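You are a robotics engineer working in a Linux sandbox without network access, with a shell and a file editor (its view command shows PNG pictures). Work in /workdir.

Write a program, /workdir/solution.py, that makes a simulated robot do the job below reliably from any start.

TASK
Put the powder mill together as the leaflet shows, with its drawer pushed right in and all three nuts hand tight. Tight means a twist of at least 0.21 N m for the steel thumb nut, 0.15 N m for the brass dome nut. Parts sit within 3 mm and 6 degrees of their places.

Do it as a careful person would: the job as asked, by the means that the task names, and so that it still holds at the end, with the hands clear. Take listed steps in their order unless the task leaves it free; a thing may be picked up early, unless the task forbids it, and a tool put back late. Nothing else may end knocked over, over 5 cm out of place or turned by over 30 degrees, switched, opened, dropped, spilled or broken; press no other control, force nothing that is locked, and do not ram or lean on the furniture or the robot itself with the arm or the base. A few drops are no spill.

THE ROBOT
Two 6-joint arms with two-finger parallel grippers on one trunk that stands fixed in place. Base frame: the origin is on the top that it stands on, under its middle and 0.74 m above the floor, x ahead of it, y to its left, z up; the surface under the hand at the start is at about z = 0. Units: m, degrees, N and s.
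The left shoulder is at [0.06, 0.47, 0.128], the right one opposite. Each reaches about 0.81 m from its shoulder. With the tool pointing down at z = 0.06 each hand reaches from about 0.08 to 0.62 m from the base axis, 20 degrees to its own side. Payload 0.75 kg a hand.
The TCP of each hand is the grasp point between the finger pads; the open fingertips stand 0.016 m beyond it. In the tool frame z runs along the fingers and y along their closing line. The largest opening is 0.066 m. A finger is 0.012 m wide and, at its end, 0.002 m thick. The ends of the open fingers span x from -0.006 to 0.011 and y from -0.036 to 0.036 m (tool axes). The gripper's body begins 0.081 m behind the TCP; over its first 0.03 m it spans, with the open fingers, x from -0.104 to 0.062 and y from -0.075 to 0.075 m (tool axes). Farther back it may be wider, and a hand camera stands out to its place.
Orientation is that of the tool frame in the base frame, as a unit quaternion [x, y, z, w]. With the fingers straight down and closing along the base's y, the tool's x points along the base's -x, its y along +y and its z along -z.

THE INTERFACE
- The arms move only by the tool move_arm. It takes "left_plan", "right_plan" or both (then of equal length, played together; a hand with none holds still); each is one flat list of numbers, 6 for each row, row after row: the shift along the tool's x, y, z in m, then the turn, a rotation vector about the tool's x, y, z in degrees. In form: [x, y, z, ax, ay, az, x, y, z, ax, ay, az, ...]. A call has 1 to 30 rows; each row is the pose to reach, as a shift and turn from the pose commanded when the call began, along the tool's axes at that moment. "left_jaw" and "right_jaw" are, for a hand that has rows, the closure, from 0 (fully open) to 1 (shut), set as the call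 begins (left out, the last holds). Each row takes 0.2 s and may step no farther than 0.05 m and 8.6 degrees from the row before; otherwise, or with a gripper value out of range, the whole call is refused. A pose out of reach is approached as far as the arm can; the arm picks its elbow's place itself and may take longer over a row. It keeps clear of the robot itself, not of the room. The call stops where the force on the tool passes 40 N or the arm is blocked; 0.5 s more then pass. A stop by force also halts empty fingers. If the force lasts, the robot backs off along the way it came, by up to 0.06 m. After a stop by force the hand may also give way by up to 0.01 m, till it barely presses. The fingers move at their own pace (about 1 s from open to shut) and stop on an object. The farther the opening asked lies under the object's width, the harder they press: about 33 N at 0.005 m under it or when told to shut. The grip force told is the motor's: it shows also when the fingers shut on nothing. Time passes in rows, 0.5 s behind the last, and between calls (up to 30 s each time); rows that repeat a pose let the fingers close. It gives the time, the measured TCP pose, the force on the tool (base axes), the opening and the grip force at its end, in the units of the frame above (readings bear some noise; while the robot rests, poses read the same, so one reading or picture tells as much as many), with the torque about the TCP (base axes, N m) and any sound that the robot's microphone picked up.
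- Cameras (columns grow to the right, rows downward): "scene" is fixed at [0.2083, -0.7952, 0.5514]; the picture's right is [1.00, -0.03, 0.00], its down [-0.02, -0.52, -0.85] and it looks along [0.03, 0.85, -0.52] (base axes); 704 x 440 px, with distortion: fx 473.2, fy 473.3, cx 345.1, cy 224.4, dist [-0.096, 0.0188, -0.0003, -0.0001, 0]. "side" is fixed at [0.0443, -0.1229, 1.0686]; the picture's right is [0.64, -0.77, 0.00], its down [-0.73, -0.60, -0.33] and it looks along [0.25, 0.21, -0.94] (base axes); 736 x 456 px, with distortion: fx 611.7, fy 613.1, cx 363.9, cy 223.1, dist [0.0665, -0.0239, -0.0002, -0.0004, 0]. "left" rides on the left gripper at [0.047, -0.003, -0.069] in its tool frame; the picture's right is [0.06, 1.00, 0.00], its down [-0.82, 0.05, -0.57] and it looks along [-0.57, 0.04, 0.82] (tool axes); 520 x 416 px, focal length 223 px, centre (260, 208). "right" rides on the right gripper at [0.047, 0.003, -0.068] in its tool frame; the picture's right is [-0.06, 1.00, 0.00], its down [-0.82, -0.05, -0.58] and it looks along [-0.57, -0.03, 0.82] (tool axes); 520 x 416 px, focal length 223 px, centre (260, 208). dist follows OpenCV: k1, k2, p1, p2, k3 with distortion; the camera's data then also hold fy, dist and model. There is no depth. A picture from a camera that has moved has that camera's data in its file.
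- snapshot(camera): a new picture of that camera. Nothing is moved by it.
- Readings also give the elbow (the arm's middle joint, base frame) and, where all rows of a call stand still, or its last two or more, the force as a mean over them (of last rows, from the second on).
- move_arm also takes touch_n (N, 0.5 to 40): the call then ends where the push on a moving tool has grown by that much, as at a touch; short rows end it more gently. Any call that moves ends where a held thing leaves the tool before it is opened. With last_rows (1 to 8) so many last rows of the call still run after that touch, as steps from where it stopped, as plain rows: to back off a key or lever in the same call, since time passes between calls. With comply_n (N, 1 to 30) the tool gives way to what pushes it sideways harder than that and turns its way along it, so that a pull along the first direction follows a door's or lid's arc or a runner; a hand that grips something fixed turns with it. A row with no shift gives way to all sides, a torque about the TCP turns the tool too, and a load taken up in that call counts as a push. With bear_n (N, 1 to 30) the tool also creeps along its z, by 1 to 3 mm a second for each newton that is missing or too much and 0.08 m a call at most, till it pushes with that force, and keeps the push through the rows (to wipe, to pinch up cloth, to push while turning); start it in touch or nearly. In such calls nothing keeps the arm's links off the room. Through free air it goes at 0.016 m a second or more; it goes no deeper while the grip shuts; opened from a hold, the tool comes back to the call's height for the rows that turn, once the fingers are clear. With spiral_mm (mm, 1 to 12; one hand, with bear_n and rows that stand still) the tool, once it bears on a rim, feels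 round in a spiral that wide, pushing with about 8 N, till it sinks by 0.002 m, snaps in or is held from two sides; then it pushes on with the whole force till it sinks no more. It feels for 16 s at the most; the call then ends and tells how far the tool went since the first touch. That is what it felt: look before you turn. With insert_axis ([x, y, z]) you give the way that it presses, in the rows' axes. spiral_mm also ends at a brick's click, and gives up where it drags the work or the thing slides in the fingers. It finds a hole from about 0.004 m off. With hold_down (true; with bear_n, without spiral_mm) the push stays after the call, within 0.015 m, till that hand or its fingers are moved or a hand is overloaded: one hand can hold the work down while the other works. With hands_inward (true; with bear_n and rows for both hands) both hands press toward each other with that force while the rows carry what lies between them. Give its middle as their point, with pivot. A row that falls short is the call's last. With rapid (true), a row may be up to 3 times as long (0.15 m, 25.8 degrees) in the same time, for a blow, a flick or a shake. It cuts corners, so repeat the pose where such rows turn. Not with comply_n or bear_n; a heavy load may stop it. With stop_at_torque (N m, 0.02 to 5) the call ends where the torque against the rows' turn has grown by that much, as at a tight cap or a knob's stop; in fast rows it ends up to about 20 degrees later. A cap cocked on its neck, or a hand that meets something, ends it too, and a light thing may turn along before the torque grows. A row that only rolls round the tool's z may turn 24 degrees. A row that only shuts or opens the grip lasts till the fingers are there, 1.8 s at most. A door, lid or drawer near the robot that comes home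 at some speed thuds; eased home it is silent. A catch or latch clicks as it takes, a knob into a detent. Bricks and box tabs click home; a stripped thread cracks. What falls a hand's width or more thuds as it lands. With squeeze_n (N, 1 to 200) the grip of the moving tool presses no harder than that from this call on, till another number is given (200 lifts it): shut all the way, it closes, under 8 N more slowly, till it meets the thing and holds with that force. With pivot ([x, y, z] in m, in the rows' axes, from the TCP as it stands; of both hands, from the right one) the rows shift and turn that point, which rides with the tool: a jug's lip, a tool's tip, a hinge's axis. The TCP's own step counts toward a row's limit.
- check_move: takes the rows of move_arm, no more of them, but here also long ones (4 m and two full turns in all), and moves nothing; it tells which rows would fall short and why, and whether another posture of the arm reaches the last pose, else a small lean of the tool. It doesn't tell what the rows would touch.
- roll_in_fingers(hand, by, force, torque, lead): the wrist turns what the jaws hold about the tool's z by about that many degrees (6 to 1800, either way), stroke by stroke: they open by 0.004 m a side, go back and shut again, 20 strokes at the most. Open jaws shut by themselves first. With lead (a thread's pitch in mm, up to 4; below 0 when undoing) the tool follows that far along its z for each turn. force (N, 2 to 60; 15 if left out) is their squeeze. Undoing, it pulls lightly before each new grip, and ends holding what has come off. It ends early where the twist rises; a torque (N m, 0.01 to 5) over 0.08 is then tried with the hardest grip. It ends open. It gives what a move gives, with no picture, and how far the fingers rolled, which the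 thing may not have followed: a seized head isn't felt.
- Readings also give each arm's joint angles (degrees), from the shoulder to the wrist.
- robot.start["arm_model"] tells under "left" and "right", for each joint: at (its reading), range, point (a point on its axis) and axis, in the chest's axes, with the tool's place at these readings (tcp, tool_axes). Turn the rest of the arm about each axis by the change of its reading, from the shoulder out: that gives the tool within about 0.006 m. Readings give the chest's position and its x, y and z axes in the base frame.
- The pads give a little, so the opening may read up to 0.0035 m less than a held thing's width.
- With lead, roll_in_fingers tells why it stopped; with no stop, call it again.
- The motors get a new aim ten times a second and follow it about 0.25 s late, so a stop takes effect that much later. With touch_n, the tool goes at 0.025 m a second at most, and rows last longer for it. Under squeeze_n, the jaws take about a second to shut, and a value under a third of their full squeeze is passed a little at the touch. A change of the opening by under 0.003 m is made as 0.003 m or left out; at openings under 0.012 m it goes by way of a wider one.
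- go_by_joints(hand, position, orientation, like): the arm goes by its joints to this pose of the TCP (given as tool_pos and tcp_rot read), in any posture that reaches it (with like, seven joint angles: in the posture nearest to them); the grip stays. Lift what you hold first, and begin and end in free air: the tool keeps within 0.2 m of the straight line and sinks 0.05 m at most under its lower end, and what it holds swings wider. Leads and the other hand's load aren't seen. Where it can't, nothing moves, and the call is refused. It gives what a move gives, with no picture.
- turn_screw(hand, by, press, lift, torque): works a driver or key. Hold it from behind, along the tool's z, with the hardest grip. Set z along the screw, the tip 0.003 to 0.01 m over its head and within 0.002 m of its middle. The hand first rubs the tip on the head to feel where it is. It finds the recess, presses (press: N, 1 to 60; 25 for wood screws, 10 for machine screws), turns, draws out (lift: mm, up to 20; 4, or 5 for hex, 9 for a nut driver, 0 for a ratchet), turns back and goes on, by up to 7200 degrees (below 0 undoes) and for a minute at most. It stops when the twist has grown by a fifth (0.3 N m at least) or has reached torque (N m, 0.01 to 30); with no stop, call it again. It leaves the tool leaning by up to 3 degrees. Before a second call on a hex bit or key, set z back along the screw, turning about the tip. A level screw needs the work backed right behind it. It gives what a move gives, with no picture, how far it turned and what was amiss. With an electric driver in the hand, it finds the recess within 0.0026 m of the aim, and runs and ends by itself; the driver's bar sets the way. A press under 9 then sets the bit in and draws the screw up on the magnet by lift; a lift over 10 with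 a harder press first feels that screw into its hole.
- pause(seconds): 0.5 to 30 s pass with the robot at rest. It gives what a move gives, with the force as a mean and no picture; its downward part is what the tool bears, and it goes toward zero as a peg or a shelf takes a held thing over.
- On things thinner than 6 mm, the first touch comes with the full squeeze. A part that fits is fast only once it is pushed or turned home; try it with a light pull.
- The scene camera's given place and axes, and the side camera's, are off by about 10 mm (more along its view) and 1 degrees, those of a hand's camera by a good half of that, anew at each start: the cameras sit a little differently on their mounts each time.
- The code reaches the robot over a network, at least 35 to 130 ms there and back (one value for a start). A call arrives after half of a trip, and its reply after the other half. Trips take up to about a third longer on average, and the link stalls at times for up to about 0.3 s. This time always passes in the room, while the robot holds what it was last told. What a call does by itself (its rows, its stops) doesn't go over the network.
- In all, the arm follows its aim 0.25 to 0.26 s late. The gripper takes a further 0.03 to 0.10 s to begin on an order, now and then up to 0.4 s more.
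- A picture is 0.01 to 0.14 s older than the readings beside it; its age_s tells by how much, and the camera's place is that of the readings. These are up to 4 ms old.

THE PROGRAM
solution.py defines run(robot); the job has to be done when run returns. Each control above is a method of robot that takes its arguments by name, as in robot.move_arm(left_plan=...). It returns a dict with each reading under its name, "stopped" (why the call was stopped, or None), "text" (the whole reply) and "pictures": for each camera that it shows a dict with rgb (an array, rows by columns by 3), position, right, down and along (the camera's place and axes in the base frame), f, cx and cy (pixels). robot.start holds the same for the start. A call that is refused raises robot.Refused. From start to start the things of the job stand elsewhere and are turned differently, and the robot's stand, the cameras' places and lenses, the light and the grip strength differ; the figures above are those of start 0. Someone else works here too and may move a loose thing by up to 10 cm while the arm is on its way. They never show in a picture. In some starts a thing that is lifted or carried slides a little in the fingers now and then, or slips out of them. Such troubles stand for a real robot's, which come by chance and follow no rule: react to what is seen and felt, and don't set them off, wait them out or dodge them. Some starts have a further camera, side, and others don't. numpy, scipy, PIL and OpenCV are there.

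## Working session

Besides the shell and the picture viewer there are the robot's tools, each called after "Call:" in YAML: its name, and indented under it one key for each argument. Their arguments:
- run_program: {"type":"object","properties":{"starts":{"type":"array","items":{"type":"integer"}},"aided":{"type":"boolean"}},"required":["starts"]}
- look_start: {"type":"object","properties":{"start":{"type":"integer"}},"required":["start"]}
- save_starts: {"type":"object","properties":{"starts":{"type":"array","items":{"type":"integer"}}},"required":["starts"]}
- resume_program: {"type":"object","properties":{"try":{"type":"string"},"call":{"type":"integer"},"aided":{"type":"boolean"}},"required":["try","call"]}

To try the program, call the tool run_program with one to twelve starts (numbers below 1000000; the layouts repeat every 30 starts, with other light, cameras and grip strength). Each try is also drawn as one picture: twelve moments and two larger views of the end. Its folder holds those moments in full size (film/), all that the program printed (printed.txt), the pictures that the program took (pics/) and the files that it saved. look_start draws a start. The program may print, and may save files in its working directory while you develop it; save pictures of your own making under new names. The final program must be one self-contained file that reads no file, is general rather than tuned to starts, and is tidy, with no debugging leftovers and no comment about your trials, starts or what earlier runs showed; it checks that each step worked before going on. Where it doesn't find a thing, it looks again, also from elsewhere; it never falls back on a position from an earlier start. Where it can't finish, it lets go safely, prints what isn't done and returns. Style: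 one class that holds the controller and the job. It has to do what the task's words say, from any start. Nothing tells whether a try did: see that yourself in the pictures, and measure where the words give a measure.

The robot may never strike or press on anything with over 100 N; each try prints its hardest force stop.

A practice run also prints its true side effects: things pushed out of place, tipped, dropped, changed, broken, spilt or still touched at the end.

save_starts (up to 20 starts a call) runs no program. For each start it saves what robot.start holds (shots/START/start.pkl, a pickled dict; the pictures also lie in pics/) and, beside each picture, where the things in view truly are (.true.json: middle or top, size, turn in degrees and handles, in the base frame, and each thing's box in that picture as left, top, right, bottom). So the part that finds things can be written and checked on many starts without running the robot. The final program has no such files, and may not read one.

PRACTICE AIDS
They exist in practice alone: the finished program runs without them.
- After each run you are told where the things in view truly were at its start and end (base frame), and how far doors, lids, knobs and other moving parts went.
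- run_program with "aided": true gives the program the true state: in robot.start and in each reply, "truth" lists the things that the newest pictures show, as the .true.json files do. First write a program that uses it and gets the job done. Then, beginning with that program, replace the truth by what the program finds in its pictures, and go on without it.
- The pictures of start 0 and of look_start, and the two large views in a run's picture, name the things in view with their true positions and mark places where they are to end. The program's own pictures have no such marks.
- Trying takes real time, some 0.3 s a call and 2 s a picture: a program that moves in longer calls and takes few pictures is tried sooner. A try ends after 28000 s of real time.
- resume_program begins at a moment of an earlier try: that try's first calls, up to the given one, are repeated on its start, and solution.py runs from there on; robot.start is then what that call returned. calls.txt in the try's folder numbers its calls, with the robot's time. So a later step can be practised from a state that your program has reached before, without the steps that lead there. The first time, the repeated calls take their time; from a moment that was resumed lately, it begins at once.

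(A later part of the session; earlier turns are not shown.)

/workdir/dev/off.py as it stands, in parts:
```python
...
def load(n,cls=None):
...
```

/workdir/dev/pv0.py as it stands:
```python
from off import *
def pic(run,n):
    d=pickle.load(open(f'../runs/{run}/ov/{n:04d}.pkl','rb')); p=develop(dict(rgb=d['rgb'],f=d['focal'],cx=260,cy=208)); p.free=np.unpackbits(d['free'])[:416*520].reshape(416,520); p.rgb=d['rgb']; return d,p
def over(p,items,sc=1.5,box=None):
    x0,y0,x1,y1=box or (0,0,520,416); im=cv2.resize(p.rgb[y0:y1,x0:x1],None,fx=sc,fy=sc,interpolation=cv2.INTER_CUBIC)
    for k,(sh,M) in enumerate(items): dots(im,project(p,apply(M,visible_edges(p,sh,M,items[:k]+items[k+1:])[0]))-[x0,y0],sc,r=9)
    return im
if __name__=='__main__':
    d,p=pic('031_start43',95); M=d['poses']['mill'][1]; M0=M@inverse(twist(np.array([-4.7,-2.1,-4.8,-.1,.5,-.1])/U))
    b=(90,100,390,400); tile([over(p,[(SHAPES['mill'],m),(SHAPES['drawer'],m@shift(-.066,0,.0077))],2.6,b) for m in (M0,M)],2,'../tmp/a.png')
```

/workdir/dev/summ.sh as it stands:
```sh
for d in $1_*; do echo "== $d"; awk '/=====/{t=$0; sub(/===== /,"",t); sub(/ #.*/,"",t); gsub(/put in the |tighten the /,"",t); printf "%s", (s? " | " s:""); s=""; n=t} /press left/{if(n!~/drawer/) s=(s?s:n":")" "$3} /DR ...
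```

Call:
run_program:
  starts: [177,237,267,297,181,241,192,252,171,231,187,247]
  aided: true

```text
start 177: the program ran to its end; ended at 1054 s after 752 calls; force stops 0; side effects: none; picture: runs/053_start177/film.png
truly, at the start (base frame, m): powder drawer middle [0.197, 0.171, 0.017], turned -84.0 degrees; ring burr middle [0.208, -0.048, 0.011], turned 20.0 degrees; burr spindle middle [0.384, 0.288, 0.078], turned -90.0 degrees; brass hopper middle [0.438, 0.089, 0.027], turned -127.0 degrees; green bridge bar middle [0.378, -0.321, 0.006], turned 21.0 degrees; cream spacer collar middle [0.217, -0.308, 0.009], turned -132.0 degrees; red crank middle [0.394, -0.137, 0.022], turned -178.0 degrees; steel thumb nut middle [0.223, 0.033, 0.007], turned 101.0 degrees; steel thumb nut middle [0.188, -0.196, 0.007], turned -46.0 degrees; brass dome nut middle [0.483, -0.201, 0.011], turned 8.0 degrees; mill leaflet middle [0.624, 0.041, 0.133], turned -89.0 degrees; red spring clip middle [0.275, 0.458, 0.016], turned -83.0 degrees
truly, at the end (base frame, m): powder drawer middle [0.325, 0.014, 0.025], turned -90.0 degrees; ring burr middle [0.343, 0.013, 0.073], turned 4.0 degrees; burr spindle middle [0.342, 0.013, 0.12], turned -152.0 degrees; brass hopper middle [0.343, 0.013, 0.097], turned -164.0 degrees; green bridge bar middle [0.343, 0.013, 0.136], turned -90.0 degrees; cream spacer collar middle [0.343, 0.013, 0.151], turned 74.0 degrees; red crank middle [0.31, -0.006, 0.183], turned -150.0 degrees; steel thumb nut middle [0.342, -0.039, 0.149], turned 55.0 degrees; steel thumb nut middle [0.342, 0.065, 0.149], turned 150.0 degrees; brass dome nut middle [0.342, 0.013, 0.189], turned 52.0 degrees; red spring clip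 middle [0.275, 0.458, 0.016], turned -83.0 degrees; red spring clip middle [0.37, 0.458, 0.016], turned -95.0 degrees; pale mould half middle [0.332, 0.548, 0.023], turned 5.0 degrees; mould leaflet middle [0.586, 0.721, 0.133], turned -90.0 degrees
calls 752 steps 18 wall 1531 cpu 77 {'go_by_joints': (20, 31), 'move_arm': (579, 1173), 'snapshot': (153, 90)}

start 237: the program ran to its end; ended at 1111 s after 779 calls; force stops 0; side effects: none; picture: runs/053_start237/film.png
truly, at the start (base frame, m): powder drawer middle [0.197, 0.171, 0.017], turned -84.0 degrees; ring burr middle [0.208, -0.048, 0.011], turned 20.0 degrees; burr spindle middle [0.384, 0.288, 0.078], turned -90.0 degrees; brass hopper middle [0.438, 0.089, 0.027], turned -127.0 degrees; green bridge bar middle [0.378, -0.321, 0.006], turned 21.0 degrees; cream spacer collar middle [0.217, -0.308, 0.009], turned -132.0 degrees; red crank middle [0.394, -0.137, 0.022], turned -178.0 degrees; steel thumb nut middle [0.223, 0.033, 0.007], turned 101.0 degrees; steel thumb nut middle [0.188, -0.196, 0.007], turned -46.0 degrees; brass dome nut middle [0.483, -0.201, 0.011], turned 8.0 degrees; mill leaflet middle [0.624, 0.041, 0.133], turned -89.0 degrees
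truly, at the end (base frame, m): powder drawer middle [0.325, 0.014, 0.025], turned -91.0 degrees; ring burr middle [0.343, 0.012, 0.073], turned 5.0 degrees; burr spindle middle [0.342, 0.013, 0.12], turned -155.0 degrees; brass hopper middle [0.343, 0.012, 0.097], turned -163.0 degrees; green bridge bar middle [0.342, 0.013, 0.136], turned -90.0 degrees; cream spacer collar middle [0.342, 0.013, 0.151], turned 73.0 degrees; red crank middle [0.309, -0.007, 0.183], turned -149.0 degrees; steel thumb nut middle [0.342, 0.065, 0.149], turned 143.0 degrees; steel thumb nut middle [0.342, -0.039, 0.149], turned -61.0 degrees; brass dome nut middle [0.342, 0.013, 0.189], turned 45.0 degrees; red spring clip middle [0.275, 0.458, 0.016], turned -83.0 degrees; red spring clip middle [0.37, 0.458, 0.016], turned -95.0 degrees; pale mould half middle [0.332, 0.548, 0.023], turned 5.0 degrees; mould leaflet middle [0.586, 0.721, 0.133], turned -90.0 degrees
#80 start the drawer: the drawer is not where it was
calls 779 steps 18 wall 1622 cpu 103 {'go_by_joints': (24, 36), 'move_arm': (591, 1220), 'snapshot': (164, 97)}

start 267: the program ran to its end; ended at 1205 s after 824 calls; force stops 1, the hardest at 40 N; side effects: none; picture: runs/053_start267/film.png
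truly, at the start (base frame, m): powder drawer middle [0.197, 0.171, 0.017], turned -84.0 degrees; ring burr middle [0.208, -0.048, 0.011], turned 20.0 degrees; burr spindle middle [0.384, 0.288, 0.078], turned -90.0 degrees; brass hopper middle [0.438, 0.089, 0.027], turned -127.0 degrees; green bridge bar middle [0.378, -0.321, 0.006], turned 21.0 degrees; cream spacer collar middle [0.217, -0.308, 0.009], turned -132.0 degrees; red crank middle [0.394, -0.137, 0.022], turned -178.0 degrees; steel thumb nut middle [0.223, 0.033, 0.007], turned 101.0 degrees; steel thumb nut middle [0.188, -0.196, 0.007], turned -46.0 degrees; brass dome nut middle [0.483, -0.201, 0.011], turned 8.0 degrees; mill leaflet middle [0.624, 0.041, 0.133], turned -89.0 degrees
truly, at the end (base frame, m): powder drawer middle [0.325, 0.014, 0.025], turned -91.0 degrees; ring burr middle [0.343, 0.012, 0.073], turned 5.0 degrees; burr spindle middle [0.342, 0.013, 0.12], turned -151.0 degrees; brass hopper middle [0.343, 0.012, 0.097], turned -163.0 degrees; green bridge bar middle [0.343, 0.013, 0.136], turned -90.0 degrees; cream spacer collar middle [0.342, 0.013, 0.151], turned 73.0 degrees; red crank middle [0.309, -0.006, 0.182], turned -150.0 degrees; steel thumb nut middle [0.342, -0.039, 0.149], turned -21.0 degrees; steel thumb nut middle [0.342, 0.065, 0.149], turned 161.0 degrees; brass dome nut middle [0.342, 0.013, 0.189], turned 85.0 degrees; red spring clip middle [0.275, 0.458, 0.016], turned -83.0 degrees; red spring clip middle [0.37, 0.458, 0.016], turned -95.0 degrees; pale mould half middle [0.332, 0.548, 0.023], turned 5.0 degrees; mould leaflet middle [0.586, 0.721, 0.133], turned -90.0 degrees
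#157 put in the ring burr: the right arm fell short: stopped in row 1 (right hand): the force on the tool passed its limit at 4
#353 put in the thumb nut 1: the thumb nut 1 is not where it was
calls 824 steps 18 wall 1705 cpu 129 {'go_by_joints': (22, 27), 'move_arm': (619, 1277), 'snapshot': (183, 116)}

start 297: the program ran to its end; ended at 1075 s after 787 calls; force stops 0; side effects: none; picture: runs/053_start297/film.png
truly, at the start (base frame, m): powder drawer middle [0.197, 0.171, 0.017], turned -84.0 degrees; ring burr middle [0.208, -0.048, 0.011], turned 20.0 degrees; burr spindle middle [0.384, 0.288, 0.078], turned -90.0 degrees; brass hopper middle [0.438, 0.089, 0.027], turned -127.0 degrees; green bridge bar middle [0.378, -0.321, 0.006], turned 21.0 degrees; cream spacer collar middle [0.217, -0.308, 0.009], turned -132.0 degrees; red crank middle [0.394, -0.137, 0.022], turned -178.0 degrees; steel thumb nut middle [0.223, 0.033, 0.007], turned 101.0 degrees; steel thumb nut middle [0.188, -0.196, 0.007], turned -46.0 degrees; brass dome nut middle [0.483, -0.201, 0.011], turned 8.0 degrees; mill leaflet middle [0.624, 0.041, 0.133], turned -89.0 degrees
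truly, at the end (base frame, m): powder drawer middle [0.325, 0.013, 0.025], turned -91.0 degrees; ring burr middle [0.342, 0.013, 0.073], turned -13.0 degrees; burr spindle middle [0.342, 0.013, 0.12], turned -156.0 degrees; brass hopper middle [0.343, 0.012, 0.097], turned -162.0 degrees; green bridge bar middle [0.343, 0.013, 0.136], turned -90.0 degrees; cream spacer collar middle [0.342, 0.013, 0.151], turned 76.0 degrees; red crank middle [0.309, -0.006, 0.183], turned -150.0 degrees; steel thumb nut middle [0.342, 0.065, 0.149], turned 99.0 degrees; steel thumb nut middle [0.342, -0.039, 0.149], turned -61.0 degrees; brass dome nut middle [0.342, 0.013, 0.189], turned 51.0 degrees; red spring clip middle [0.275, 0.458, 0.016], turned -83.0 degrees; red spring clip middle [0.37, 0.458, 0.016], turned -95.0 degrees; pale mould half middle [0.332, 0.548, 0.023], turned 5.0 degrees; mould leaflet middle [0.586, 0.721, 0.133], turned -90.0 degrees
calls 787 steps 18 wall 1576 cpu 76 {'go_by_joints': (22, 35), 'move_arm': (612, 1238), 'snapshot': (153, 86)}

start 181: the program ran to its end; ended at 1022 s after 750 calls; force stops 0; side effects: none; picture: runs/053_start181/film.png
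truly, at the start (base frame, m): powder drawer middle [0.23, 0.203, 0.017], turned -166.0 degrees; ring burr middle [0.147, 0.329, 0.011], turned -178.0 degrees; burr spindle middle [0.391, 0.265, 0.078], turned -94.0 degrees; brass hopper middle [0.403, 0.132, 0.027], turned -104.0 degrees; green bridge bar middle [0.408, -0.153, 0.006], turned 67.0 degrees; cream spacer collar middle [0.439, -0.301, 0.009], turned -155.0 degrees; red crank middle [0.157, 0.042, 0.022], turned -139.0 degrees; steel thumb nut middle [0.164, -0.071, 0.007], turned 82.0 degrees; steel thumb nut middle [0.248, -0.172, 0.007], turned -59.0 degrees; brass dome nut middle [0.472, -0.151, 0.011], turned -82.0 degrees; red spring clip middle [0.293, 0.442, 0.016], turned -87.0 degrees; red spring clip middle [0.388, 0.436, 0.016], turned -99.0 degrees; mill leaflet middle [0.61, -0.105, 0.133], turned -94.0 degrees; pale mould half middle [0.355, 0.528, 0.023], turned 1.0 degrees
truly, at the end (base frame, m): powder drawer middle [0.316, -0.005, 0.025], turned -94.0 degrees; ring burr middle [0.333, -0.007, 0.073], turned 177.0 degrees; burr spindle middle [0.332, -0.007, 0.121], turned -39.0 degrees; brass hopper middle [0.334, -0.008, 0.097], turned -11.0 degrees; green bridge bar middle [0.333, -0.007, 0.136], turned 86.0 degrees; cream spacer collar middle [0.332, -0.007, 0.151], turned -115.0 degrees; red crank middle [0.298, -0.024, 0.182], turned -154.0 degrees; steel thumb nut middle [0.336, 0.045, 0.149], turned 93.0 degrees; steel thumb nut middle [0.329, -0.058, 0.149], turned -153.0 degrees; brass dome nut middle [0.331, -0.008, 0.19], turned -5.0 degrees; red spring clip middle [0.293, 0.442, 0.016], turned -87.0 degrees; pale mould half middle [0.355, 0.528, 0.023], turned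 1.0 degrees; red spring clip middle [0.388, 0.436, 0.016], turned -99.0 degrees; mould leaflet middle [0.619, 0.686, 0.133], turned -94.0 degrees
calls 750 steps 18 wall 1497 cpu 73 {'go_by_joints': (18, 26), 'move_arm': (587, 1162), 'snapshot': (145, 84)}

start 241: the program ran to its end; ended at 1073 s after 772 calls; force stops 0; side effects: none; picture: runs/053_start241/film.png
truly, at the start (base frame, m): powder drawer middle [0.23, 0.203, 0.017], turned -166.0 degrees; ring burr middle [0.147, 0.329, 0.011], turned -178.0 degrees; burr spindle middle [0.391, 0.265, 0.078], turned -94.0 degrees; brass hopper middle [0.403, 0.132, 0.027], turned -104.0 degrees; green bridge bar middle [0.408, -0.153, 0.006], turned 67.0 degrees; cream spacer collar middle [0.439, -0.301, 0.009], turned -155.0 degrees; red crank middle [0.157, 0.042, 0.022], turned -139.0 degrees; steel thumb nut middle [0.164, -0.071, 0.007], turned 82.0 degrees; steel thumb nut middle [0.248, -0.172, 0.007], turned -59.0 degrees; brass dome nut middle [0.472, -0.151, 0.011], turned -82.0 degrees; red spring clip middle [0.293, 0.442, 0.016], turned -87.0 degrees; mill leaflet middle [0.61, -0.105, 0.133], turned -94.0 degrees; red spring clip middle [0.388, 0.436, 0.016], turned -99.0 degrees
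truly, at the end (base frame, m): powder drawer middle [0.315, -0.006, 0.025], turned -93.0 degrees; ring burr middle [0.334, -0.007, 0.073], turned 117.0 degrees; burr spindle middle [0.333, -0.007, 0.12], turned -39.0 degrees; brass hopper middle [0.334, -0.007, 0.097], turned -15.0 degrees; green bridge bar middle [0.333, -0.006, 0.136], turned 86.0 degrees; cream spacer collar middle [0.333, -0.007, 0.151], turned -119.0 degrees; red crank middle [0.299, -0.024, 0.182], turned -153.0 degrees; steel thumb nut middle [0.329, -0.058, 0.149], turned 82.0 degrees; steel thumb nut middle [0.336, 0.045, 0.149], turned -159.0 degrees; brass dome nut middle [0.332, -0.007, 0.189], turned -27.0 degrees; red spring clip middle [0.293, 0.442, 0.016], turned -87.0 degrees; pale mould half middle [0.355, 0.528, 0.023], turned 1.0 degrees; red spring clip middle [0.388, 0.436, 0.016], turned -99.0 degrees; mould leaflet middle [0.619, 0.686, 0.133], turned -94.0 degrees
#58 start the drawer: the drawer is not where it was
calls 772 steps 18 wall 1604 cpu 97 {'go_by_joints': (24, 32), 'move_arm': (591, 1251), 'snapshot': (157, 81)}

start 192: the program ran to its end; ended at 1112 s after 815 calls; force stops 0; side effects: none; picture: runs/053_start192/film.png
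truly, at the start (base frame, m): powder drawer middle [0.429, 0.159, 0.017], turned -136.0 degrees; ring burr middle [0.387, 0.327, 0.011], turned -178.0 degrees; burr spindle middle [0.381, 0.257, 0.078], turned -92.0 degrees; brass hopper middle [0.162, -0.015, 0.027], turned -133.0 degrees; green bridge bar middle [0.18, -0.199, 0.006], turned -26.0 degrees; cream spacer collar middle [0.358, -0.253, 0.009], turned 36.0 degrees; red crank middle [0.301, -0.354, 0.022], turned 23.0 degrees; steel thumb nut middle [0.267, -0.103, 0.007], turned -149.0 degrees; steel thumb nut middle [0.386, -0.156, 0.007], turned -54.0 degrees; brass dome nut middle [0.32, -0.192, 0.011], turned -60.0 degrees; mill leaflet middle [0.608, 0.061, 0.133], turned -91.0 degrees; red spring clip middle [0.277, 0.43, 0.016], turned -85.0 degrees; red spring clip middle [0.372, 0.427, 0.016], turned -97.0 degrees
truly, at the end (base frame, m): powder drawer middle [0.315, -0.016, 0.025], turned -93.0 degrees; ring burr middle [0.332, -0.016, 0.073], turned 1.0 degrees; burr spindle middle [0.331, -0.017, 0.12], turned -96.0 degrees; brass hopper middle [0.331, -0.016, 0.097], turned 5.0 degrees; green bridge bar middle [0.332, -0.017, 0.136], turned -92.0 degrees; cream spacer collar middle [0.331, -0.017, 0.151], turned 46.0 degrees; red crank middle [0.298, -0.036, 0.182], turned -151.0 degrees; steel thumb nut middle [0.33, -0.069, 0.149], turned -108.0 degrees; steel thumb nut middle [0.334, 0.035, 0.149], turned -119.0 degrees; brass dome nut middle [0.331, -0.017, 0.189], turned 79.0 degrees; pale mould half middle [0.336, 0.518, 0.023], turned 3.0 degrees; red spring clip middle [0.372, 0.427, 0.016], turned -97.0 degrees; mould leaflet middle [0.595, 0.684, 0.133], turned -92.0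 degrees
calls 815 steps 18 wall 1636 cpu 77 {'go_by_joints': (20, 30), 'move_arm': (637, 1281), 'snapshot': (158, 94)}

start 252: the program ran to its end; ended at 1071 s after 781 calls; force stops 0; side effects: none; picture: runs/053_start252/film.png
truly, at the start (base frame, m): powder drawer middle [0.429, 0.159, 0.017], turned -136.0 degrees; ring burr middle [0.387, 0.327, 0.011], turned -178.0 degrees; burr spindle middle [0.381, 0.257, 0.078], turned -92.0 degrees; brass hopper middle [0.162, -0.015, 0.027], turned -133.0 degrees; green bridge bar middle [0.18, -0.199, 0.006], turned -26.0 degrees; cream spacer collar middle [0.358, -0.253, 0.009], turned 36.0 degrees; red crank middle [0.301, -0.354, 0.022], turned 23.0 degrees; steel thumb nut middle [0.267, -0.103, 0.007], turned -149.0 degrees; steel thumb nut middle [0.386, -0.156, 0.007], turned -54.0 degrees; brass dome nut middle [0.32, -0.192, 0.011], turned -60.0 degrees; mill leaflet middle [0.608, 0.061, 0.133], turned -91.0 degrees; red spring clip middle [0.277, 0.43, 0.016], turned -85.0 degrees; red spring clip middle [0.372, 0.427, 0.016], turned -97.0 degrees
truly, at the end (base frame, m): powder drawer middle [0.315, -0.015, 0.025], turned -92.0 degrees; ring burr middle [0.332, -0.017, 0.073], turned 124.0 degrees; burr spindle middle [0.331, -0.017, 0.12], turned -97.0 degrees; brass hopper middle [0.333, -0.017, 0.097], turned 6.0 degrees; green bridge bar middle [0.331, -0.017, 0.136], turned -92.0 degrees; cream spacer collar middle [0.331, -0.017, 0.151], turned 45.0 degrees; red crank middle [0.297, -0.035, 0.182], turned -152.0 degrees; steel thumb nut middle [0.334, 0.035, 0.149], turned -156.0 degrees; steel thumb nut middle [0.33, -0.069, 0.149], turned 51.0 degrees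; brass dome nut middle [0.33, -0.017, 0.189], turned 105.0 degrees; red spring clip middle [0.277, 0.43, 0.016], turned -85.0 degrees; pale mould half middle [0.336, 0.518, 0.023], turned 3.0 degrees; red spring clip middle [0.372, 0.427, 0.016], turned -97.0 degrees; mould leaflet middle [0.595, 0.684, 0.133], turned -92.0 degrees
calls 781 steps 18 wall 1617 cpu 81 {'go_by_joints': (22, 34), 'move_arm': (594, 1251), 'snapshot': (165, 97)}

start 171: the program ran to its end; ended at 1138 s after 868 calls; force stops 0; side effects: none; picture: runs/053_start171/film.png
truly, at the start (base frame, m): powder drawer middle [0.224, 0.119, 0.017], turned 39.0 degrees; ring burr middle [0.533, 0.253, 0.011], turned -45.0 degrees; burr spindle middle [0.396, 0.258, 0.078], turned -92.0 degrees; brass hopper middle [0.458, -0.029, 0.027], turned 80.0 degrees; green bridge bar middle [0.361, -0.342, 0.006], turned -131.0 degrees; cream spacer collar middle [0.105, -0.022, 0.009], turned -106.0 degrees; red crank middle [0.148, -0.26, 0.022], turned 39.0 degrees; steel thumb nut middle [0.417, -0.125, 0.007], turned -12.0 degrees; steel thumb nut middle [0.292, -0.149, 0.007], turned -90.0 degrees; brass dome nut middle [0.458, -0.199, 0.011], turned 114.0 degrees; mill leaflet middle [0.629, -0.021, 0.133], turned -93.0 degrees
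truly, at the end (base frame, m): powder drawer middle [0.328, -0.014, 0.025], turned -93.0 degrees; ring burr middle [0.346, -0.014, 0.073], turned 28.0 degrees; burr spindle middle [0.345, -0.015, 0.12], turned -86.0 degrees; brass hopper middle [0.346, -0.014, 0.097], turned 127.0 degrees; green bridge bar middle [0.346, -0.015, 0.136], turned 88.0 degrees; cream spacer collar middle [0.345, -0.015, 0.151], turned 83.0 degrees; red crank middle [0.312, -0.033, 0.183], turned -151.0 degrees; steel thumb nut middle [0.343, -0.067, 0.149], turned 65.0 degrees; steel thumb nut middle [0.347, 0.037, 0.149], turned -65.0 degrees; brass dome nut middle [0.345, -0.015, 0.189], turned -99.0 degrees; pale mould half middle [0.353, 0.52, 0.023], turned 3.0 degrees; red spring clip middle [0.388, 0.429, 0.016], turned -97.0 degrees; mould leaflet middle [0.613, 0.684, 0.133], turned -92.0 degrees
#102 put in the ring burr: the ring burr is not where it was
calls 868 steps 18 wall 1667 cpu 113 {'go_by_joints': (26, 37), 'move_arm': (655, 1261), 'snapshot': (187, 107)}

start 231: the program ran to its end; ended at 1032 s after 708 calls; force stops 0; side effects: none; picture: runs/053_start231/film.png
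truly, at the start (base frame, m): powder drawer middle [0.224, 0.119, 0.017], turned 39.0 degrees; ring burr middle [0.533, 0.253, 0.011], turned -45.0 degrees; burr spindle middle [0.397, 0.258, 0.078], turned -92.0 degrees; brass hopper middle [0.458, -0.029, 0.027], turned 80.0 degrees; green bridge bar middle [0.361, -0.342, 0.006], turned -131.0 degrees; cream spacer collar middle [0.105, -0.022, 0.009], turned -106.0 degrees; red crank middle [0.148, -0.26, 0.022], turned 39.0 degrees; steel thumb nut middle [0.417, -0.125, 0.007], turned -12.0 degrees; steel thumb nut middle [0.292, -0.149, 0.007], turned -90.0 degrees; brass dome nut middle [0.458, -0.199, 0.011], turned 114.0 degrees; red spring clip middle [0.389, 0.428, 0.016], turned -97.0 degrees; pale mould half middle [0.353, 0.52, 0.023], turned 3.0 degrees; red spring clip middle [0.294, 0.432, 0.016], turned -85.0 degrees; mould leaflet middle [0.613, 0.684, 0.133], turned -92.0 degrees; mill leaflet middle [0.629, -0.021, 0.133], turned -93.0 degrees
truly, at the end (base frame, m): powder drawer middle [0.328, -0.014, 0.025], turned -93.0 degrees; ring burr middle [0.345, -0.015, 0.073], turned -108.0 degrees; burr spindle middle [0.344, -0.015, 0.12], turned -96.0 degrees; brass hopper middle [0.346, -0.014, 0.097], turned 128.0 degrees; green bridge bar middle [0.345, -0.015, 0.136], turned 88.0 degrees; cream spacer collar middle [0.344, -0.015, 0.151], turned 81.0 degrees; red crank middle [0.311, -0.034, 0.182], turned -150.0 degrees; steel thumb nut middle [0.343, -0.067, 0.149], turned 2.0 degrees; steel thumb nut middle [0.347, 0.037, 0.149], turned -70.0 degrees; brass dome nut middle [0.344, -0.016, 0.189], turned -132.0 degrees; red spring clip middle [0.294, 0.432, 0.016], turned -85.0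 degrees; pale mould half middle [0.353, 0.52, 0.023], turned 3.0 degrees; red spring clip middle [0.389, 0.428, 0.016], turned -97.0 degrees; mould leaflet middle [0.613, 0.684, 0.133], turned -92.0 degrees
#266 put in the thumb nut 2: the thumb nut 2 is not where it was
calls 708 steps 18 wall 1564 cpu 90 {'go_by_joints': (20, 27), 'move_arm': (538, 1204), 'snapshot': (150, 86)}

start 187: the program ran to its end; ended at 1121 s after 745 calls; force stops 0; side effects: none; picture: runs/053_start187/film.png
truly, at the start (base frame, m): powder drawer middle [0.291, 0.186, 0.017], turned -162.0 degrees; ring burr middle [0.343, 0.382, 0.011], turned 89.0 degrees; burr spindle middle [0.381, 0.307, 0.078], turned -94.0 degrees; brass hopper middle [0.429, 0.204, 0.027], turned 50.0 degrees; green bridge bar middle [0.235, -0.1, 0.006], turned -84.0 degrees; cream spacer collar middle [0.2, 0.013, 0.009], turned 113.0 degrees; red crank middle [0.099, -0.205, 0.022], turned -22.0 degrees; steel thumb nut middle [0.115, -0.006, 0.007], turned -37.0 degrees; steel thumb nut middle [0.322, -0.188, 0.007], turned 30.0 degrees; brass dome nut middle [0.34, -0.255, 0.011], turned 96.0 degrees; mill leaflet middle [0.593, -0.013, 0.133], turned -94.0 degrees; red spring clip middle [0.283, 0.484, 0.016], turned -87.0 degrees; red spring clip middle [0.377, 0.478, 0.016], turned -99.0 degrees
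truly, at the end (base frame, m): powder drawer middle [0.305, 0.037, 0.025], turned -94.0 degrees; ring burr middle [0.322, 0.035, 0.073], turned -95.0 degrees; burr spindle middle [0.322, 0.035, 0.12], turned -158.0 degrees; brass hopper middle [0.323, 0.034, 0.097], turned 156.0 degrees; green bridge bar middle [0.322, 0.036, 0.136], turned -94.0 degrees; cream spacer collar middle [0.322, 0.035, 0.151], turned 37.0 degrees; red crank middle [0.288, 0.018, 0.183], turned -153.0 degrees; steel thumb nut middle [0.325, 0.087, 0.149], turned -16.0 degrees; steel thumb nut middle [0.318, -0.016, 0.149], turned 11.0 degrees; brass dome nut middle [0.321, 0.035, 0.189], turned 178.0 degrees; red spring clip middle [0.283, 0.484, 0.016], turned -87.0 degrees; red spring clip middle [0.377, 0.478, 0.016], turned -99.0 degrees; pale mould half middle [0.345, 0.57, 0.023], turned 1.0 degrees; mould leaflet middle [0.609, 0.727, 0.133], turned -94.0 degrees
#532 put in the crank: the crank is not where it was
calls 745 steps 18 wall 1642 cpu 109 {'go_by_joints': (18, 25), 'move_arm': (571, 1257), 'snapshot': (156, 99)}

start 247: the program ran to its end; ended at 1020 s after 701 calls; force stops 0; side effects: none; picture: runs/053_start247/film.png
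truly, at the start (base frame, m): powder drawer middle [0.291, 0.186, 0.017], turned -162.0 degrees; ring burr middle [0.343, 0.382, 0.011], turned 89.0 degrees; burr spindle middle [0.381, 0.307, 0.078], turned -94.0 degrees; brass hopper middle [0.429, 0.204, 0.027], turned 50.0 degrees; green bridge bar middle [0.235, -0.1, 0.006], turned -84.0 degrees; cream spacer collar middle [0.2, 0.013, 0.009], turned 113.0 degrees; red crank middle [0.099, -0.205, 0.022], turned -22.0 degrees; steel thumb nut middle [0.115, -0.006, 0.007], turned -37.0 degrees; steel thumb nut middle [0.322, -0.188, 0.007], turned 30.0 degrees; brass dome nut middle [0.34, -0.255, 0.011], turned 96.0 degrees; mill leaflet middle [0.593, -0.013, 0.133], turned -94.0 degrees
truly, at the end (base frame, m): powder drawer middle [0.305, 0.038, 0.025], turned -94.0 degrees; ring burr middle [0.321, 0.035, 0.073], turned -80.0 degrees; burr spindle middle [0.322, 0.036, 0.12], turned 22.0 degrees; brass hopper middle [0.322, 0.035, 0.097], turned 152.0 degrees; green bridge bar middle [0.322, 0.036, 0.136], turned -94.0 degrees; cream spacer collar middle [0.322, 0.036, 0.151], turned 43.0 degrees; red crank middle [0.288, 0.019, 0.182], turned -153.0 degrees; steel thumb nut middle [0.325, 0.087, 0.149], turned 113.0 degrees; steel thumb nut middle [0.318, -0.016, 0.149], turned 13.0 degrees; brass dome nut middle [0.321, 0.036, 0.189], turned -18.0 degrees; red spring clip middle [0.283, 0.484, 0.016], turned -87.0 degrees; red spring clip middle [0.377, 0.478, 0.016], turned -99.0 degrees; pale mould half middle [0.345, 0.57, 0.023], turned 1.0 degrees; mould leaflet middle [0.609, 0.727, 0.133], turned -94.0 degrees
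calls 701 steps 18 wall 1485 cpu 74 {'go_by_joints': (14, 20), 'move_arm': (543, 1158), 'snapshot': (144, 88)}
```

```bash
cd /workdir/runs; grep -B32 -A14 '^!! #157' 053_start267/log.txt | cut -c1-170; grep SINK 053_*/log.txt | cut -c1-100
```

```text
  press left 1.3 F [-6.4, 10.9, 4.4] off [-1.4 -0.9  1.5 -0.1 -0.  -0.2]
  press left 0.4 F [7.9, -19.2, -2.8] off [-0.4 -0.5 -0.7 -0.1 -0.1 -0.1]
  #110 fit drawer True a=[0.66] d=[-0.   0.  -0.3  0.   0.3  0.1]
     load true [-71.3   0.    8. ] y0 t1 est [-68.6  -0.6   7.3] y0 t1.3 w 0.0547
  let go drawer w 0.0547
== checkpoint 03 call 112 t=156.5
===== push the drawer in # 112
 take drawer right pinch [-59.    0.   18.8] cost 1.1+1.2+2.5
  #117 fit drawer True a=[0.82] d=[-0.2  0.5  0.  -0.  -0.  -0.1]
    settle 1 err [-0.7 -0.7 -0. ] rot 0.3 elbow 78 -0.0
  #119 fit drawer True a=[0.83] d=[0.3 0.  0.2 0.  0.  0. ]
    settle 2 err [ 0.3  0.2 -0. ] rot 0.1 elbow 80 0.0
  taken w 0.0167 true [-71.3  -0.2   8. ] y-1 t0 est [-68.5   0.2   7.7] y-0 t0.0
  #123 fit drawer True a=[0.79] d=[-0.3 -0.1 -0.2 -0.1  0.9 -0.3]
     load true [-71.3  -0.2   8. ] y-1 t0 est [-68.9   0.    7.7] y-0 t1.0 w 0.0167
  press left 0.1 F [-12.2, -29.3, 4.1] off [-0.1  1.2 -0.1  0.1  0.4 -0.1]
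  let go drawer w 0.0167
  #143 fit drawer True a=[0.5 0.5] d=[-0.2  0.2 -0.3 -0.1 -0.5 -0.9]
  CONFIRM drawer true [-10.3   0.8   8. ] y-1 t0 est [-8.   0.   7.7] y-1 t0.0
== checkpoint 04 call 143 t=197.1
===== put in the ring burr # 143
 take ring burr right pinch [ 0.  0. 16.] cost 0.0+0.8+4.9
  #145 fit ring burr True a=[0.67] d=[ 1.3 -0.2  0.4  0.   0.1 -0. ]
    settle 1 err [-0.3 -0.5 -0.2] rot 0.1 elbow 110 -0.0
  #147 fit ring burr True a=[0.67] d=[-0.   0.2  0.1  0.   0.  -0. ]
    settle 1 err [0.2 0.6 0.1] rot 0.2 elbow 111 0.0
  taken w 0.0452 true [-160. -131.    0.] y20 t0 est [-157.4 -132.5   -0. ] y76 t0.0
  #151 fit ring burr True a=[0.62 0.62 0.62] d=[ 0.2 -0.  -0.  -0.1  0.2 -0. ]
     load true [-160. -131.   28.] y20 t0 est [-157.8 -132.6   28.4] y76 t0.7 w 0.0452
  #153 fit ring burr True a=[0.73] d=[-0.1 -0.   0.3  0.1 -1.4 -0. ]
     load true [-1.  0. 95.] y4 t0 est [ 0.3 -0.5 95.7] y60 t1.4 w 0.0452
  #157 move_arm {'stopped': 'stopped in row 1 (right hand): the force on the tool passed its limit at 40 N (the readings are from after the stop); the commanded pose is n
!! #157 put in the ring burr: the right arm fell short: stopped in row 1 (right hand): the force on the tool passed its limit at 40 N (the readings are from after the sto
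put in the ring burr: the right arm fell short: stopped in row 1 (right hand): the force on the tool passed its limit at 40 N (the readings are from after the stop); the 
  #161 fit ring burr True a=[0.72] d=[-0.  -0.   0.1  0.1 -0.5  0. ]
     load true [-0.  3. 95.] y4 t0 est [ 1.8  2.9 96. ] y60 t1.4 w 0.0452
  #163 fit ring burr True a=[0.59 0.6  0.59] d=[-0.1  0.   0.1  0.   0.1 -0. ]
     load true [ -40. -251.   23.] y-10 t2 est [ -36.8 -252.1   25. ] y46 t0.3 w 0.0452
    settle 1 err [ 0.5 -0.4 -0.4] rot 0.3 elbow 118 0.0
  #165 fit ring burr True a=[0.62 0.62 0.63] d=[ 0.1 -0.   0.  -0.  -0.   0. ]
     load true [ -39. -252.   14.] y-10 t2 est [ -35.6 -252.2   16.6] y46 t0.3 w 0.0452
  press left 0.8 F [-6.3, -6.4, 6.4] off [ 1.6 -0.8  0.8 -0.2  0.8  0.2]
  #171 fit ring burr True a=[0.62 0.63 0.62] d=[ 0.4  0.  -0.1  0.1 -0.2  0. ]
     load true [ -38. -250.    0.] y-10 t0 est [ -34.2 -250.9    0.7] y46 t0.6 w 0.0452
  let go ring burr w 0.0452
 located ring burr[ 302. -239.] hopper[436.  87.] bridge bar[ 374. -324.] thumb nut 1[ 260. -118.] thumb nut 2[ 184. -197.] collar[ 213. -309.] crank[ 429. -138.] dome nu
 take ring burr right pinch [ 0.  0. 16.] cost 0.0+0.8+4.8
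053_start177/log.txt:   SINK 1 by 4.0 F [-8.6, 13.4, -2.1]
053_start181/log.txt:   SINK 2 by 4.5 F [-10.8, -18.2, -7.8]
053_start181/log.txt:   SINK 2 by 0.0 F [5.2, 10.0, 11.0]
053_start192/log.txt:   SINK 1 by 3.2 F [8.1, 13.2, 12.8]
053_start192/log.txt:   SINK 2 by 0.1 F [11.7, 21.5, 20.3]
053_start192/log.txt:   SINK 2 by 0.0 F [-6.1, -12.3, 0.4]
053_start192/log.txt:   SINK 1 by 2.4 F [-1.1, -1.1, 5.9]
053_start231/log.txt:   SINK 1 by 2.2 F [-10.6, -16.3, -7.4]
053_start237/log.txt:   SINK 1 by 2.2 F [-14.4, 22.7, -7.8]
053_start241/log.txt:   SINK 2 by -0.2 F [-8.5, -14.0, 0.6]
053_start247/log.txt:   SINK 1 by 1.8 F [-1.5, 2.5, 4.4]
053_start252/log.txt:   SINK 1 by 3.6 F [-2.1, -4.3, -0.2]
053_start252/log.txt:   SINK 1 by 2.0 F [-14.2, -24.0, -7.7]
053_start252/log.txt:   SINK 1 by 2.6 F [-11.5, -20.8, -7.3]
053_start252/log.txt:   SINK 1 by 3.5 F [-13.5, -23.2, -9.8]
053_start297/log.txt:   SINK 2 by 0.0 F [-9.1, -14.9, 1.7]
053_start297/log.txt:   SINK 2 by 0.0 F [-6.0, -6.3, 5.0]
053_start297/log.txt:   SINK 1 by 2.1 F [-11.7, 19.4, -7.3]
```

```bash
cd /workdir/runs; bash ../dev/summ.sh 053 | cut -c1-520
```

```text
== 053_start171
 | ring burr: 0.3 | spindle: 12.5 12.4 17.5 0.0 | hopper: 0.0 | bridge bar: -0.1 | thumb nut 1: 2.1 | thumb nut 2: 1.2 | T thumb nut 1: [0.21 0.21] [0.34 0.38] [0.28 0.29] | T thumb nut 2: [0.13 0.3 ] [0.32 0.41] [0.29 0.35] | collar: 0.5 | crank: 0.9 | dome nut: 0.8 | T dome nut: [0.   0.11] [0.   0.09] [0.25 0.32] [0 0] [0.26 0.28] | 
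== 053_start177
 | ring burr: 0.1 | spindle: -0.3 | hopper: -0.5 | bridge bar: 0.1 | thumb nut 1: 0.8 | thumb nut 2: 0.7 | T thumb nut 1: [0.31 0.4 ] [0.3  0.38] | T thumb nut 2: [0.35 0.38] [0.43 0.43] | collar: 0.8 | crank: -0.1 | dome nut: -1.5 | T dome nut: [0 0] [0.07 0.11] [0.23 0.32] [0.02 0.18] [0.28 0.28] | 
== 053_start181
 | ring burr: 0.4 | spindle: -0.5 | hopper: -0.3 | bridge bar: 0.7 | thumb nut 1: 1.0 | thumb nut 2: 1.2 | T thumb nut 1: [0.34 0.37] [0.3  0.36] | T thumb nut 2: [0.35 0.36] [0.25 0.4 ] | collar: 0.1 | crank: 1.1 | dome nut: 0.6 | T dome nut: [0.   0.06] [0.   0.05] [0.25 0.25] [0.24 0.28] | 
== 053_start187
 | ring burr: 2.0 | spindle: 0.0 | hopper: -0.3 | bridge bar: 1.2 | thumb nut 1: 1.1 | thumb nut 2: 1.1 | T thumb nut 1: [0.31 0.32] [0.33 0.54] | T thumb nut 2: [0.3  0.37] [0.37 0.38] | collar: 0.2 | crank: 1.2 | dome nut: -0.8 | T dome nut: [0.14 0.15] [0.29 0.42] [0.21 0.26] | 
== 053_start192
 | ring burr: 1.6 0.8 | spindle: 0.2 | hopper: 0.8 | bridge bar: -0.5 | thumb nut 1: 0.5 | thumb nut 2: 1.4 | T thumb nut 1: [0.29 0.36] [0.27 0.34] | T thumb nut 2: [0.23 0.28] [0.33 0.34] [0.3  0.39] | collar: -0.5 | crank: 0.8 | dome nut: -0.3 | T dome nut: [0.13 0.14] [0.07 0.1 ] [0.2  0.29] [0.25 0.25] | 
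== 053_start231
 | ring burr: 1.0 | spindle: 0.6 | hopper: -0.3 | bridge bar: 0.5 | thumb nut 1: 1.0 | thumb nut 2: 0.1 | T thumb nut 1: [0.29 0.35] [0.27 0.45] | T thumb nut 2: [0.4  0.42] [0.33 0.36] | collar: 0.5 | crank: 1.3 | dome nut: 1.3 | T dome nut: [0.08 0.09] [0.13 0.17] [0.24 0.26] [0.28 0.29] | 
== 053_start237
 | ring burr: -0.1 | spindle: -0.2 | hopper: -0.3 | bridge bar: 0.5 | thumb nut 1: 1.6 | thumb nut 2: 2.1 | T thumb nut 1: [0.27 0.4 ] [0.32 0.43] | T thumb nut 2: [0.31 0.39] [0.32 0.44] | collar: 1.5 | crank: 1.0 | dome nut: 1.4 | T dome nut: [0.   0.04] [0.   0.06] [0.   0.06] [0.   0.01] [0.22 0.28] [0.3 0.3] | 
== 053_start241
 | ring burr: 0.0 | spindle: -0.7 | hopper: -0.8 | bridge bar: 1.0 | thumb nut 1: 1.4 | thumb nut 2: 1.2 | T thumb nut 1: [0.06 0.15] [0.29 0.36] [0.32 0.33] | T thumb nut 2: [0.18 0.27] [0.2  0.21] [0.24 0.26] [0.18 0.22] [0.22 0.27] | collar: 0.0 | crank: 0.5 | dome nut: 0.1 | T dome nut: [0.22 0.23] [0.34 0.36] | 
== 053_start247
 | ring burr: 1.0 | spindle: -0.4 | hopper: -0.5 | bridge bar: 1.2 | thumb nut 1: 0.8 | thumb nut 2: 1.4 | T thumb nut 1: [0.3  0.33] [0.34 0.37] | T thumb nut 2: [0.32 0.35] [0.31 0.45] | collar: -0.1 | crank: 1.1 | dome nut: -0.8 | T dome nut: [0.26 0.3 ] [0.23 0.26] | 
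== 053_start252
 | ring burr: 2.7 6.8 1.9 | spindle: 11.7 0.5 | hopper: -0.8 | bridge bar: -0.1 | thumb nut 1: 1.3 | thumb nut 2: 1.2 | T thumb nut 1: [0.33 0.35] [0.3  0.39] | T thumb nut 2: [0.34 0.36] [0.34 0.39] | collar: 0.2 | crank: 1.3 | dome nut: 0.7 | T dome nut: [0 0] [0.   0.02] [0. 0.] [0.   0.01] [0.21 0.33] [0.23 0.27] | 
== 053_start267
 | ring burr: 0.8 0.4 | spindle: 0.4 | hopper: -0.8 | bridge bar: 0.6 | thumb nut 1: 0.9 | thumb nut 2: 1.0 | T thumb nut 1: [0.26 0.31] [0.28 0.37] | T thumb nut 2: [0.26 0.31] [0.33 0.39] | collar: 1.3 | crank: 0.2 | dome nut: -0.2 | T dome nut: [0.14 0.15] [0.06 0.07] [0.26 0.32] [0.21 0.24] | 
== 053_start297
 | ring burr: 4.4 1.3 | spindle: -0.6 | hopper: -0.3 | bridge bar: 0.7 | thumb nut 1: 0.2 | thumb nut 2: 1.3 | T thumb nut 1: [0.32 0.35] [0.39 0.44] | T thumb nut 2: [0.31 0.39] [0.31 0.42] | collar: 1.6 | crank: -0.3 | dome nut: 0.7 | T dome nut: [0.03 0.08] [0 0] [0 0] [0.   0.05] [0.23 0.24] [0.26 0.28] | 
```

```bash
cd /workdir/dev; python - <<'E'
from pv0 import *
np.set_printoptions(precision=1,suppress=True,linewidth=200)
for run,a,b in(('053_start267',150,160),('053_start267',195,225),('053_start297',140,175)):
  L=pickle.load(open(f'../runs/{run}/lags.pkl','rb')); print(run)
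  for r in L:
    if a<=r['n']<=b and r['load']: print(r['n'],r['arm'][0],r['free'],r['j1'],'short',r['goal']-r['j1'],'et %.2f'%r['et'])
E
grep '#157' ../runs/053_start267/log.txt | head -1; grep -A40 'located ring burr' ../runs/053_start267/log.txt | cut -c1-130 | head -34
```

```text
053_start267
150 r True [ 72.5  12.1 108.6  -2.7  58.3  -2.6] short [-0.  -0.4  0.3 -0.  -0.3  0.3] et 0.00
152 r True [61.2 48.2 34.5 -2.7 96.   2.9] short [ 0.   0.2 -0.5 -0.   0.2 -0.2] et -0.27
154 r True [61.2 50.5 31.4 -2.7 97.9  2.7] short [ 0.  -0.   0.2 -0.   0.  -0. ] et -0.15
155 r True [61.2 50.5 31.9 -2.7 97.9  2.7] short [-0.  -0.  -0.5  0.   0.2  0. ] et -0.41
156 r True [61.2 50.5 31.1 -2.8 97.6  2.7] short [-0.  -0.2  0.8  0.1  0.1  0. ] et -0.00
160 r True [61.2 50.9 29.3 -2.7 98.9  2.7] short [ 0.  -0.4  0.7  0.  -0.4  0. ] et 0.34
053_start267
205 r True [ 45.3   5.7 117.7  -2.3  55.4   0. ] short [-0.  -0.1 -0.2 -0.1  0.2 -0. ] et -0.00
207 r True [ 60.7  51.8  27.3  -2.  101.    2.1] short [ 0.4 -0.3  0.6 -0.2 -0.4  0.1] et 0.32
209 r True [61.2 52.3 29.2 -2.4 99.6  2.3] short [-0.  -0.8  0.5 -0.1 -0.3 -0.1] et 0.55
210 r True [61.2 51.  29.7 -2.4 99.7  2.4] short [-0.   0.7 -0.5 -0.2 -0.  -0.1] et 0.30
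211 r True [61.2 51.6 30.1 -2.4 99.   2.3] short [-0.  -0.2 -0.4 -0.2  0.2  0.1] et 0.09
212 r True [61.1 50.8 30.8 -2.4 98.5  2.3] short [ 0.   0.4 -0.7 -0.2  0.5  0. ] et -0.26
214 r True [61.1 50.9 33.6 -2.4 96.1  1.9] short [ 0.   0.  -0.2 -0.2  0.3  0.3] et -0.38
215 r True [61.1 50.8 33.3 -2.4 96.6  1.8] short [ 0.   0.1  0.3 -0.1 -0.4  0.1] et -0.24
216 r True [61.1 50.9 33.2 -2.4 96.4  1.8] short [ 0.   0.   0.1 -0.   0.   0. ] et -0.19
218 r False [61.1 51.2 33.4 -2.4 95.9  1.8] short [-0.   0.1 -0.2  0.1  0.4  0. ] et -0.19
219 r False [61.1 51.4 33.7 -2.4 95.9  1.8] short [ 0.   0.2 -0.3  0.   0.2  0. ] et -0.19
220 r False [61.1 51.9 33.5 -2.4 95.9  1.8] short [-0.  -0.1  0.2  0.1 -0.1  0. ] et -0.19
221 r False [61.1 52.1 33.2 -2.4 96.1  1.8] short [-0.   0.3  0.3  0.1 -0.3  0. ] et -0.19
222 r False [61.1 52.1 33.3 -2.4 96.   1.8] short [ 0.   0.6 -0.1  0.1 -0.1  0. ] et -0.19
053_start297
140 r False [ 77.8  35.9  76.6 -27.7  62.9 -90.1] short [-0.   0.1 -0.  -0.2  0.1 -0. ] et 0.00
141 r False [ 77.5  36.4  75.9 -27.8  63.1 -90.4] short [-0.1 -0.2  0.4 -0.  -0.2 -0.2] et 0.00
142 r False [ 77.4  36.2  76.1 -27.7  62.8 -90.9] short [-0.5  0.1 -0.2 -0.1  0.  -0.2] et 0.00
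143 r False [ 76.5  36.6  75.5 -27.4  62.8 -91.8] short [-0.  -0.   0.1 -0.4  0.   0.2] et 0.00
144 r False [ 76.5  36.6  75.4 -27.3  62.9 -91.9] short [-0.4  0.2 -0.1 -0.4 -0.1 -0.1] et 0.00
145 r False [ 76.5  36.7  75.3 -27.3  63.  -91.9] short [-0.7  0.2 -0.2 -0.4 -0.2 -0.5] et 0.00
157 r True [ 72.3  11.5 109.2  -2.9  57.   -2.3] short [-0.1 -0.1 -0.   0.1  0.2 -0.1] et -0.00
159 r True [61.  47.4 35.7 -3.  94.9  2.6] short [ 0.2  0.4 -0.6  0.2  0.2  0.1] et -0.28
161 r True [61.1 47.2 37.4 -2.8 93.3  2.7] short [ 0.1  0.   0.3 -0.  -0.3 -0. ] et -0.15
162 r True [61.1 48.2 36.3 -2.5 94.   2.7] short [ 0.  -0.8  1.1 -0.  -0.7  0. ] et 0.42
163 r True [61.  48.2 35.8 -2.5 94.9  2.7] short [ 0.1 -0.2  0.5 -0.  -0.8  0. ] et 0.65
164 r True [61.  48.3 34.1 -2.5 95.4  2.7] short [-0.  -0.1  1.7  0.1 -0.9  0. ] et 1.51
165 r True [61.1 50.2 34.  -2.4 96.7  2.7] short [-0.  -1.1  0.1  0.  -0.9  0. ] et 1.55
167 r True [61.1 47.9 38.3 -2.8 93.4  2.7] short [ 0.2 -0.7 -0.6 -0.1 -0.2  0. ] et 1.25
168 r True [61.  46.9 38.9 -2.3 92.3  2.7] short [ 0.   0.  -0.6 -0.1  0.4  0. ] et 0.93
169 r True [61.  46.8 38.9 -2.5 92.3  2.7] short [-0.  -0.2  0.   0.2 -0.1  0. ] et 0.94
170 r True [61.1 46.6 39.1 -2.4 92.   2.7] short [-0.   0.  -0.2  0.   0.1  0. ] et 0.84
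172 r True [61.2 46.5 42.2 -3.2 89.7  2.7] short [ 0.1  0.2 -0.9  0.3  0.1 -0. ] et 0.39
173 r True [61.2 46.5 42.  -2.7 89.2  2.7] short [ 0.  -0.3  0.2 -0.1 -0.1  0. ] et 0.49
175 r False [61.2 46.9 42.1 -2.8 88.6  2.7] short [-0.   0.  -0.1  0.1  0.5  0. ] et 0.49
  #157 move_arm {'stopped': 'stopped in row 1 (right hand): the force on the tool passed its limit at 40 N (the readings are from after the stop); the commanded pose is now the measured one'}
 located ring burr[ 302. -239.] hopper[436.  87.] bridge bar[ 374. -324.] thumb nut 1[ 260. -118.] thumb nut 2[ 184. -197.] collar
 take ring burr right pinch [ 0.  0. 16.] cost 0.0+0.8+4.8
  #200 fit ring burr True a=[0.77] d=[-0.4 -0.8  0.4 -0.   0.   0. ]
    settle 1 err [ 0.7 -0.8  1. ] rot 0.2 elbow 118 -0.0
  #202 fit ring burr True a=[0.71] d=[-0.2  0.1  0.3 -0.   0.   0. ]
    settle 1 err [-0.8  0.8 -0. ] rot 0.4 elbow 120 0.0
  taken w 0.0452 true [ -39. -250.    0.] y-10 t0 est [ -34.7 -250.5    0. ] y46 t0.0
  #206 fit ring burr True a=[0.62 0.62 0.62] d=[-0.2 -0.1  0.  -0.2 -1.3 -0. ]
     load true [ -40. -250.   28.] y-10 t0 est [ -35.8 -250.7   28.7] y46 t1.3 w 0.0452
  #208 fit ring burr True a=[0.74] d=[-0.  -0.   0.   0.1 -0.3 -0. ]
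     load true [ 1.  0. 95.] y5 t2 est [ 2.  -0.7 96.9] y60 t0.6 w 0.0452
    settle 4 err [-0.5  0.   0.1] rot 0.3 elbow 31 -0.3
  #213 fit ring burr True a=[0.76] d=[ 0.1 -0.  -0.   0.  -0.2 -0. ]
     load true [-2.  0. 87.] y5 t2 est [-0.5  0.4 88.1] y60 t0.5 w 0.0452
    settle 3 err [0.2 0.5 0.6] rot 0.4 elbow 33 -0.2
  #217 fit ring burr True a=[0.79] d=[-0. -0. -0.  0. -0.  0.]
     load true [-1.  0. 73.] y5 t2 est [ 0.5  0.1 74.6] y60 t0.2 w 0.0452
  press left 0.4 F [6.1, 11.0, 14.2] off [ 0.1 -0.2  0.4  0.2  0.8  0.3]
  #223 fit ring burr True a=[0.78] d=[ 0.1 -0.   0.3 -0.  -1.6 -0. ]
     load true [-1.  0. 62.] y5 t1 est [ 0.3  0.1 62.6] y60 t0.8 w 0.0452
  let go ring burr w 0.0452
  #226 fit ring burr True a=[0.88] d=[ 0.2 -0.5  1.1 -0.1 -0.9 -0. ]
  CONFIRM ring burr true [-1.  0. 62.] y5 t0 est [ 0. -0. 62.] y60 t0.0
== checkpoint 05 call 226 t=324.5
===== put in the spindle # 226
 take spindle left pinch [  0.   0. 119.] cost 0.5+0.8+1.3
  #230 fit spindle True a=[0.54 0.54] d=[ 0.3 -0.3 -0.   0.  -0.  -0. ]
    settle 1 err [ 0.  -0.7  1.1] rot 0.2 elbow 105 0.0
  #232 fit spindle True a=[0.54 0.54] d=[ 0.1 -0.2 -0.2 -0.  -0.  -0. ]
    settle 3 err [-0.4  0.6 -0.3] rot 0.3 elbow 109 0.0
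  taken w 0.0095 true [ 40. 275.   8.] y-90 t0 est [ 40.4 275.8   7.5] y-30 t0.0
  #241 fit spindle True a=[0.69] d=[ 0.7  0.2  0.3  0.  -0.2  0. ]
  #242 fit spindle True a=[0.49] d=[ 0.4 -0.  -0.1 -0.1 -0.1  0. ]
     load true [-3. -2. 98.] y-121 t0 est [-0.2 -2.1 96.6] y-60 t0.3 w 0.0095
```

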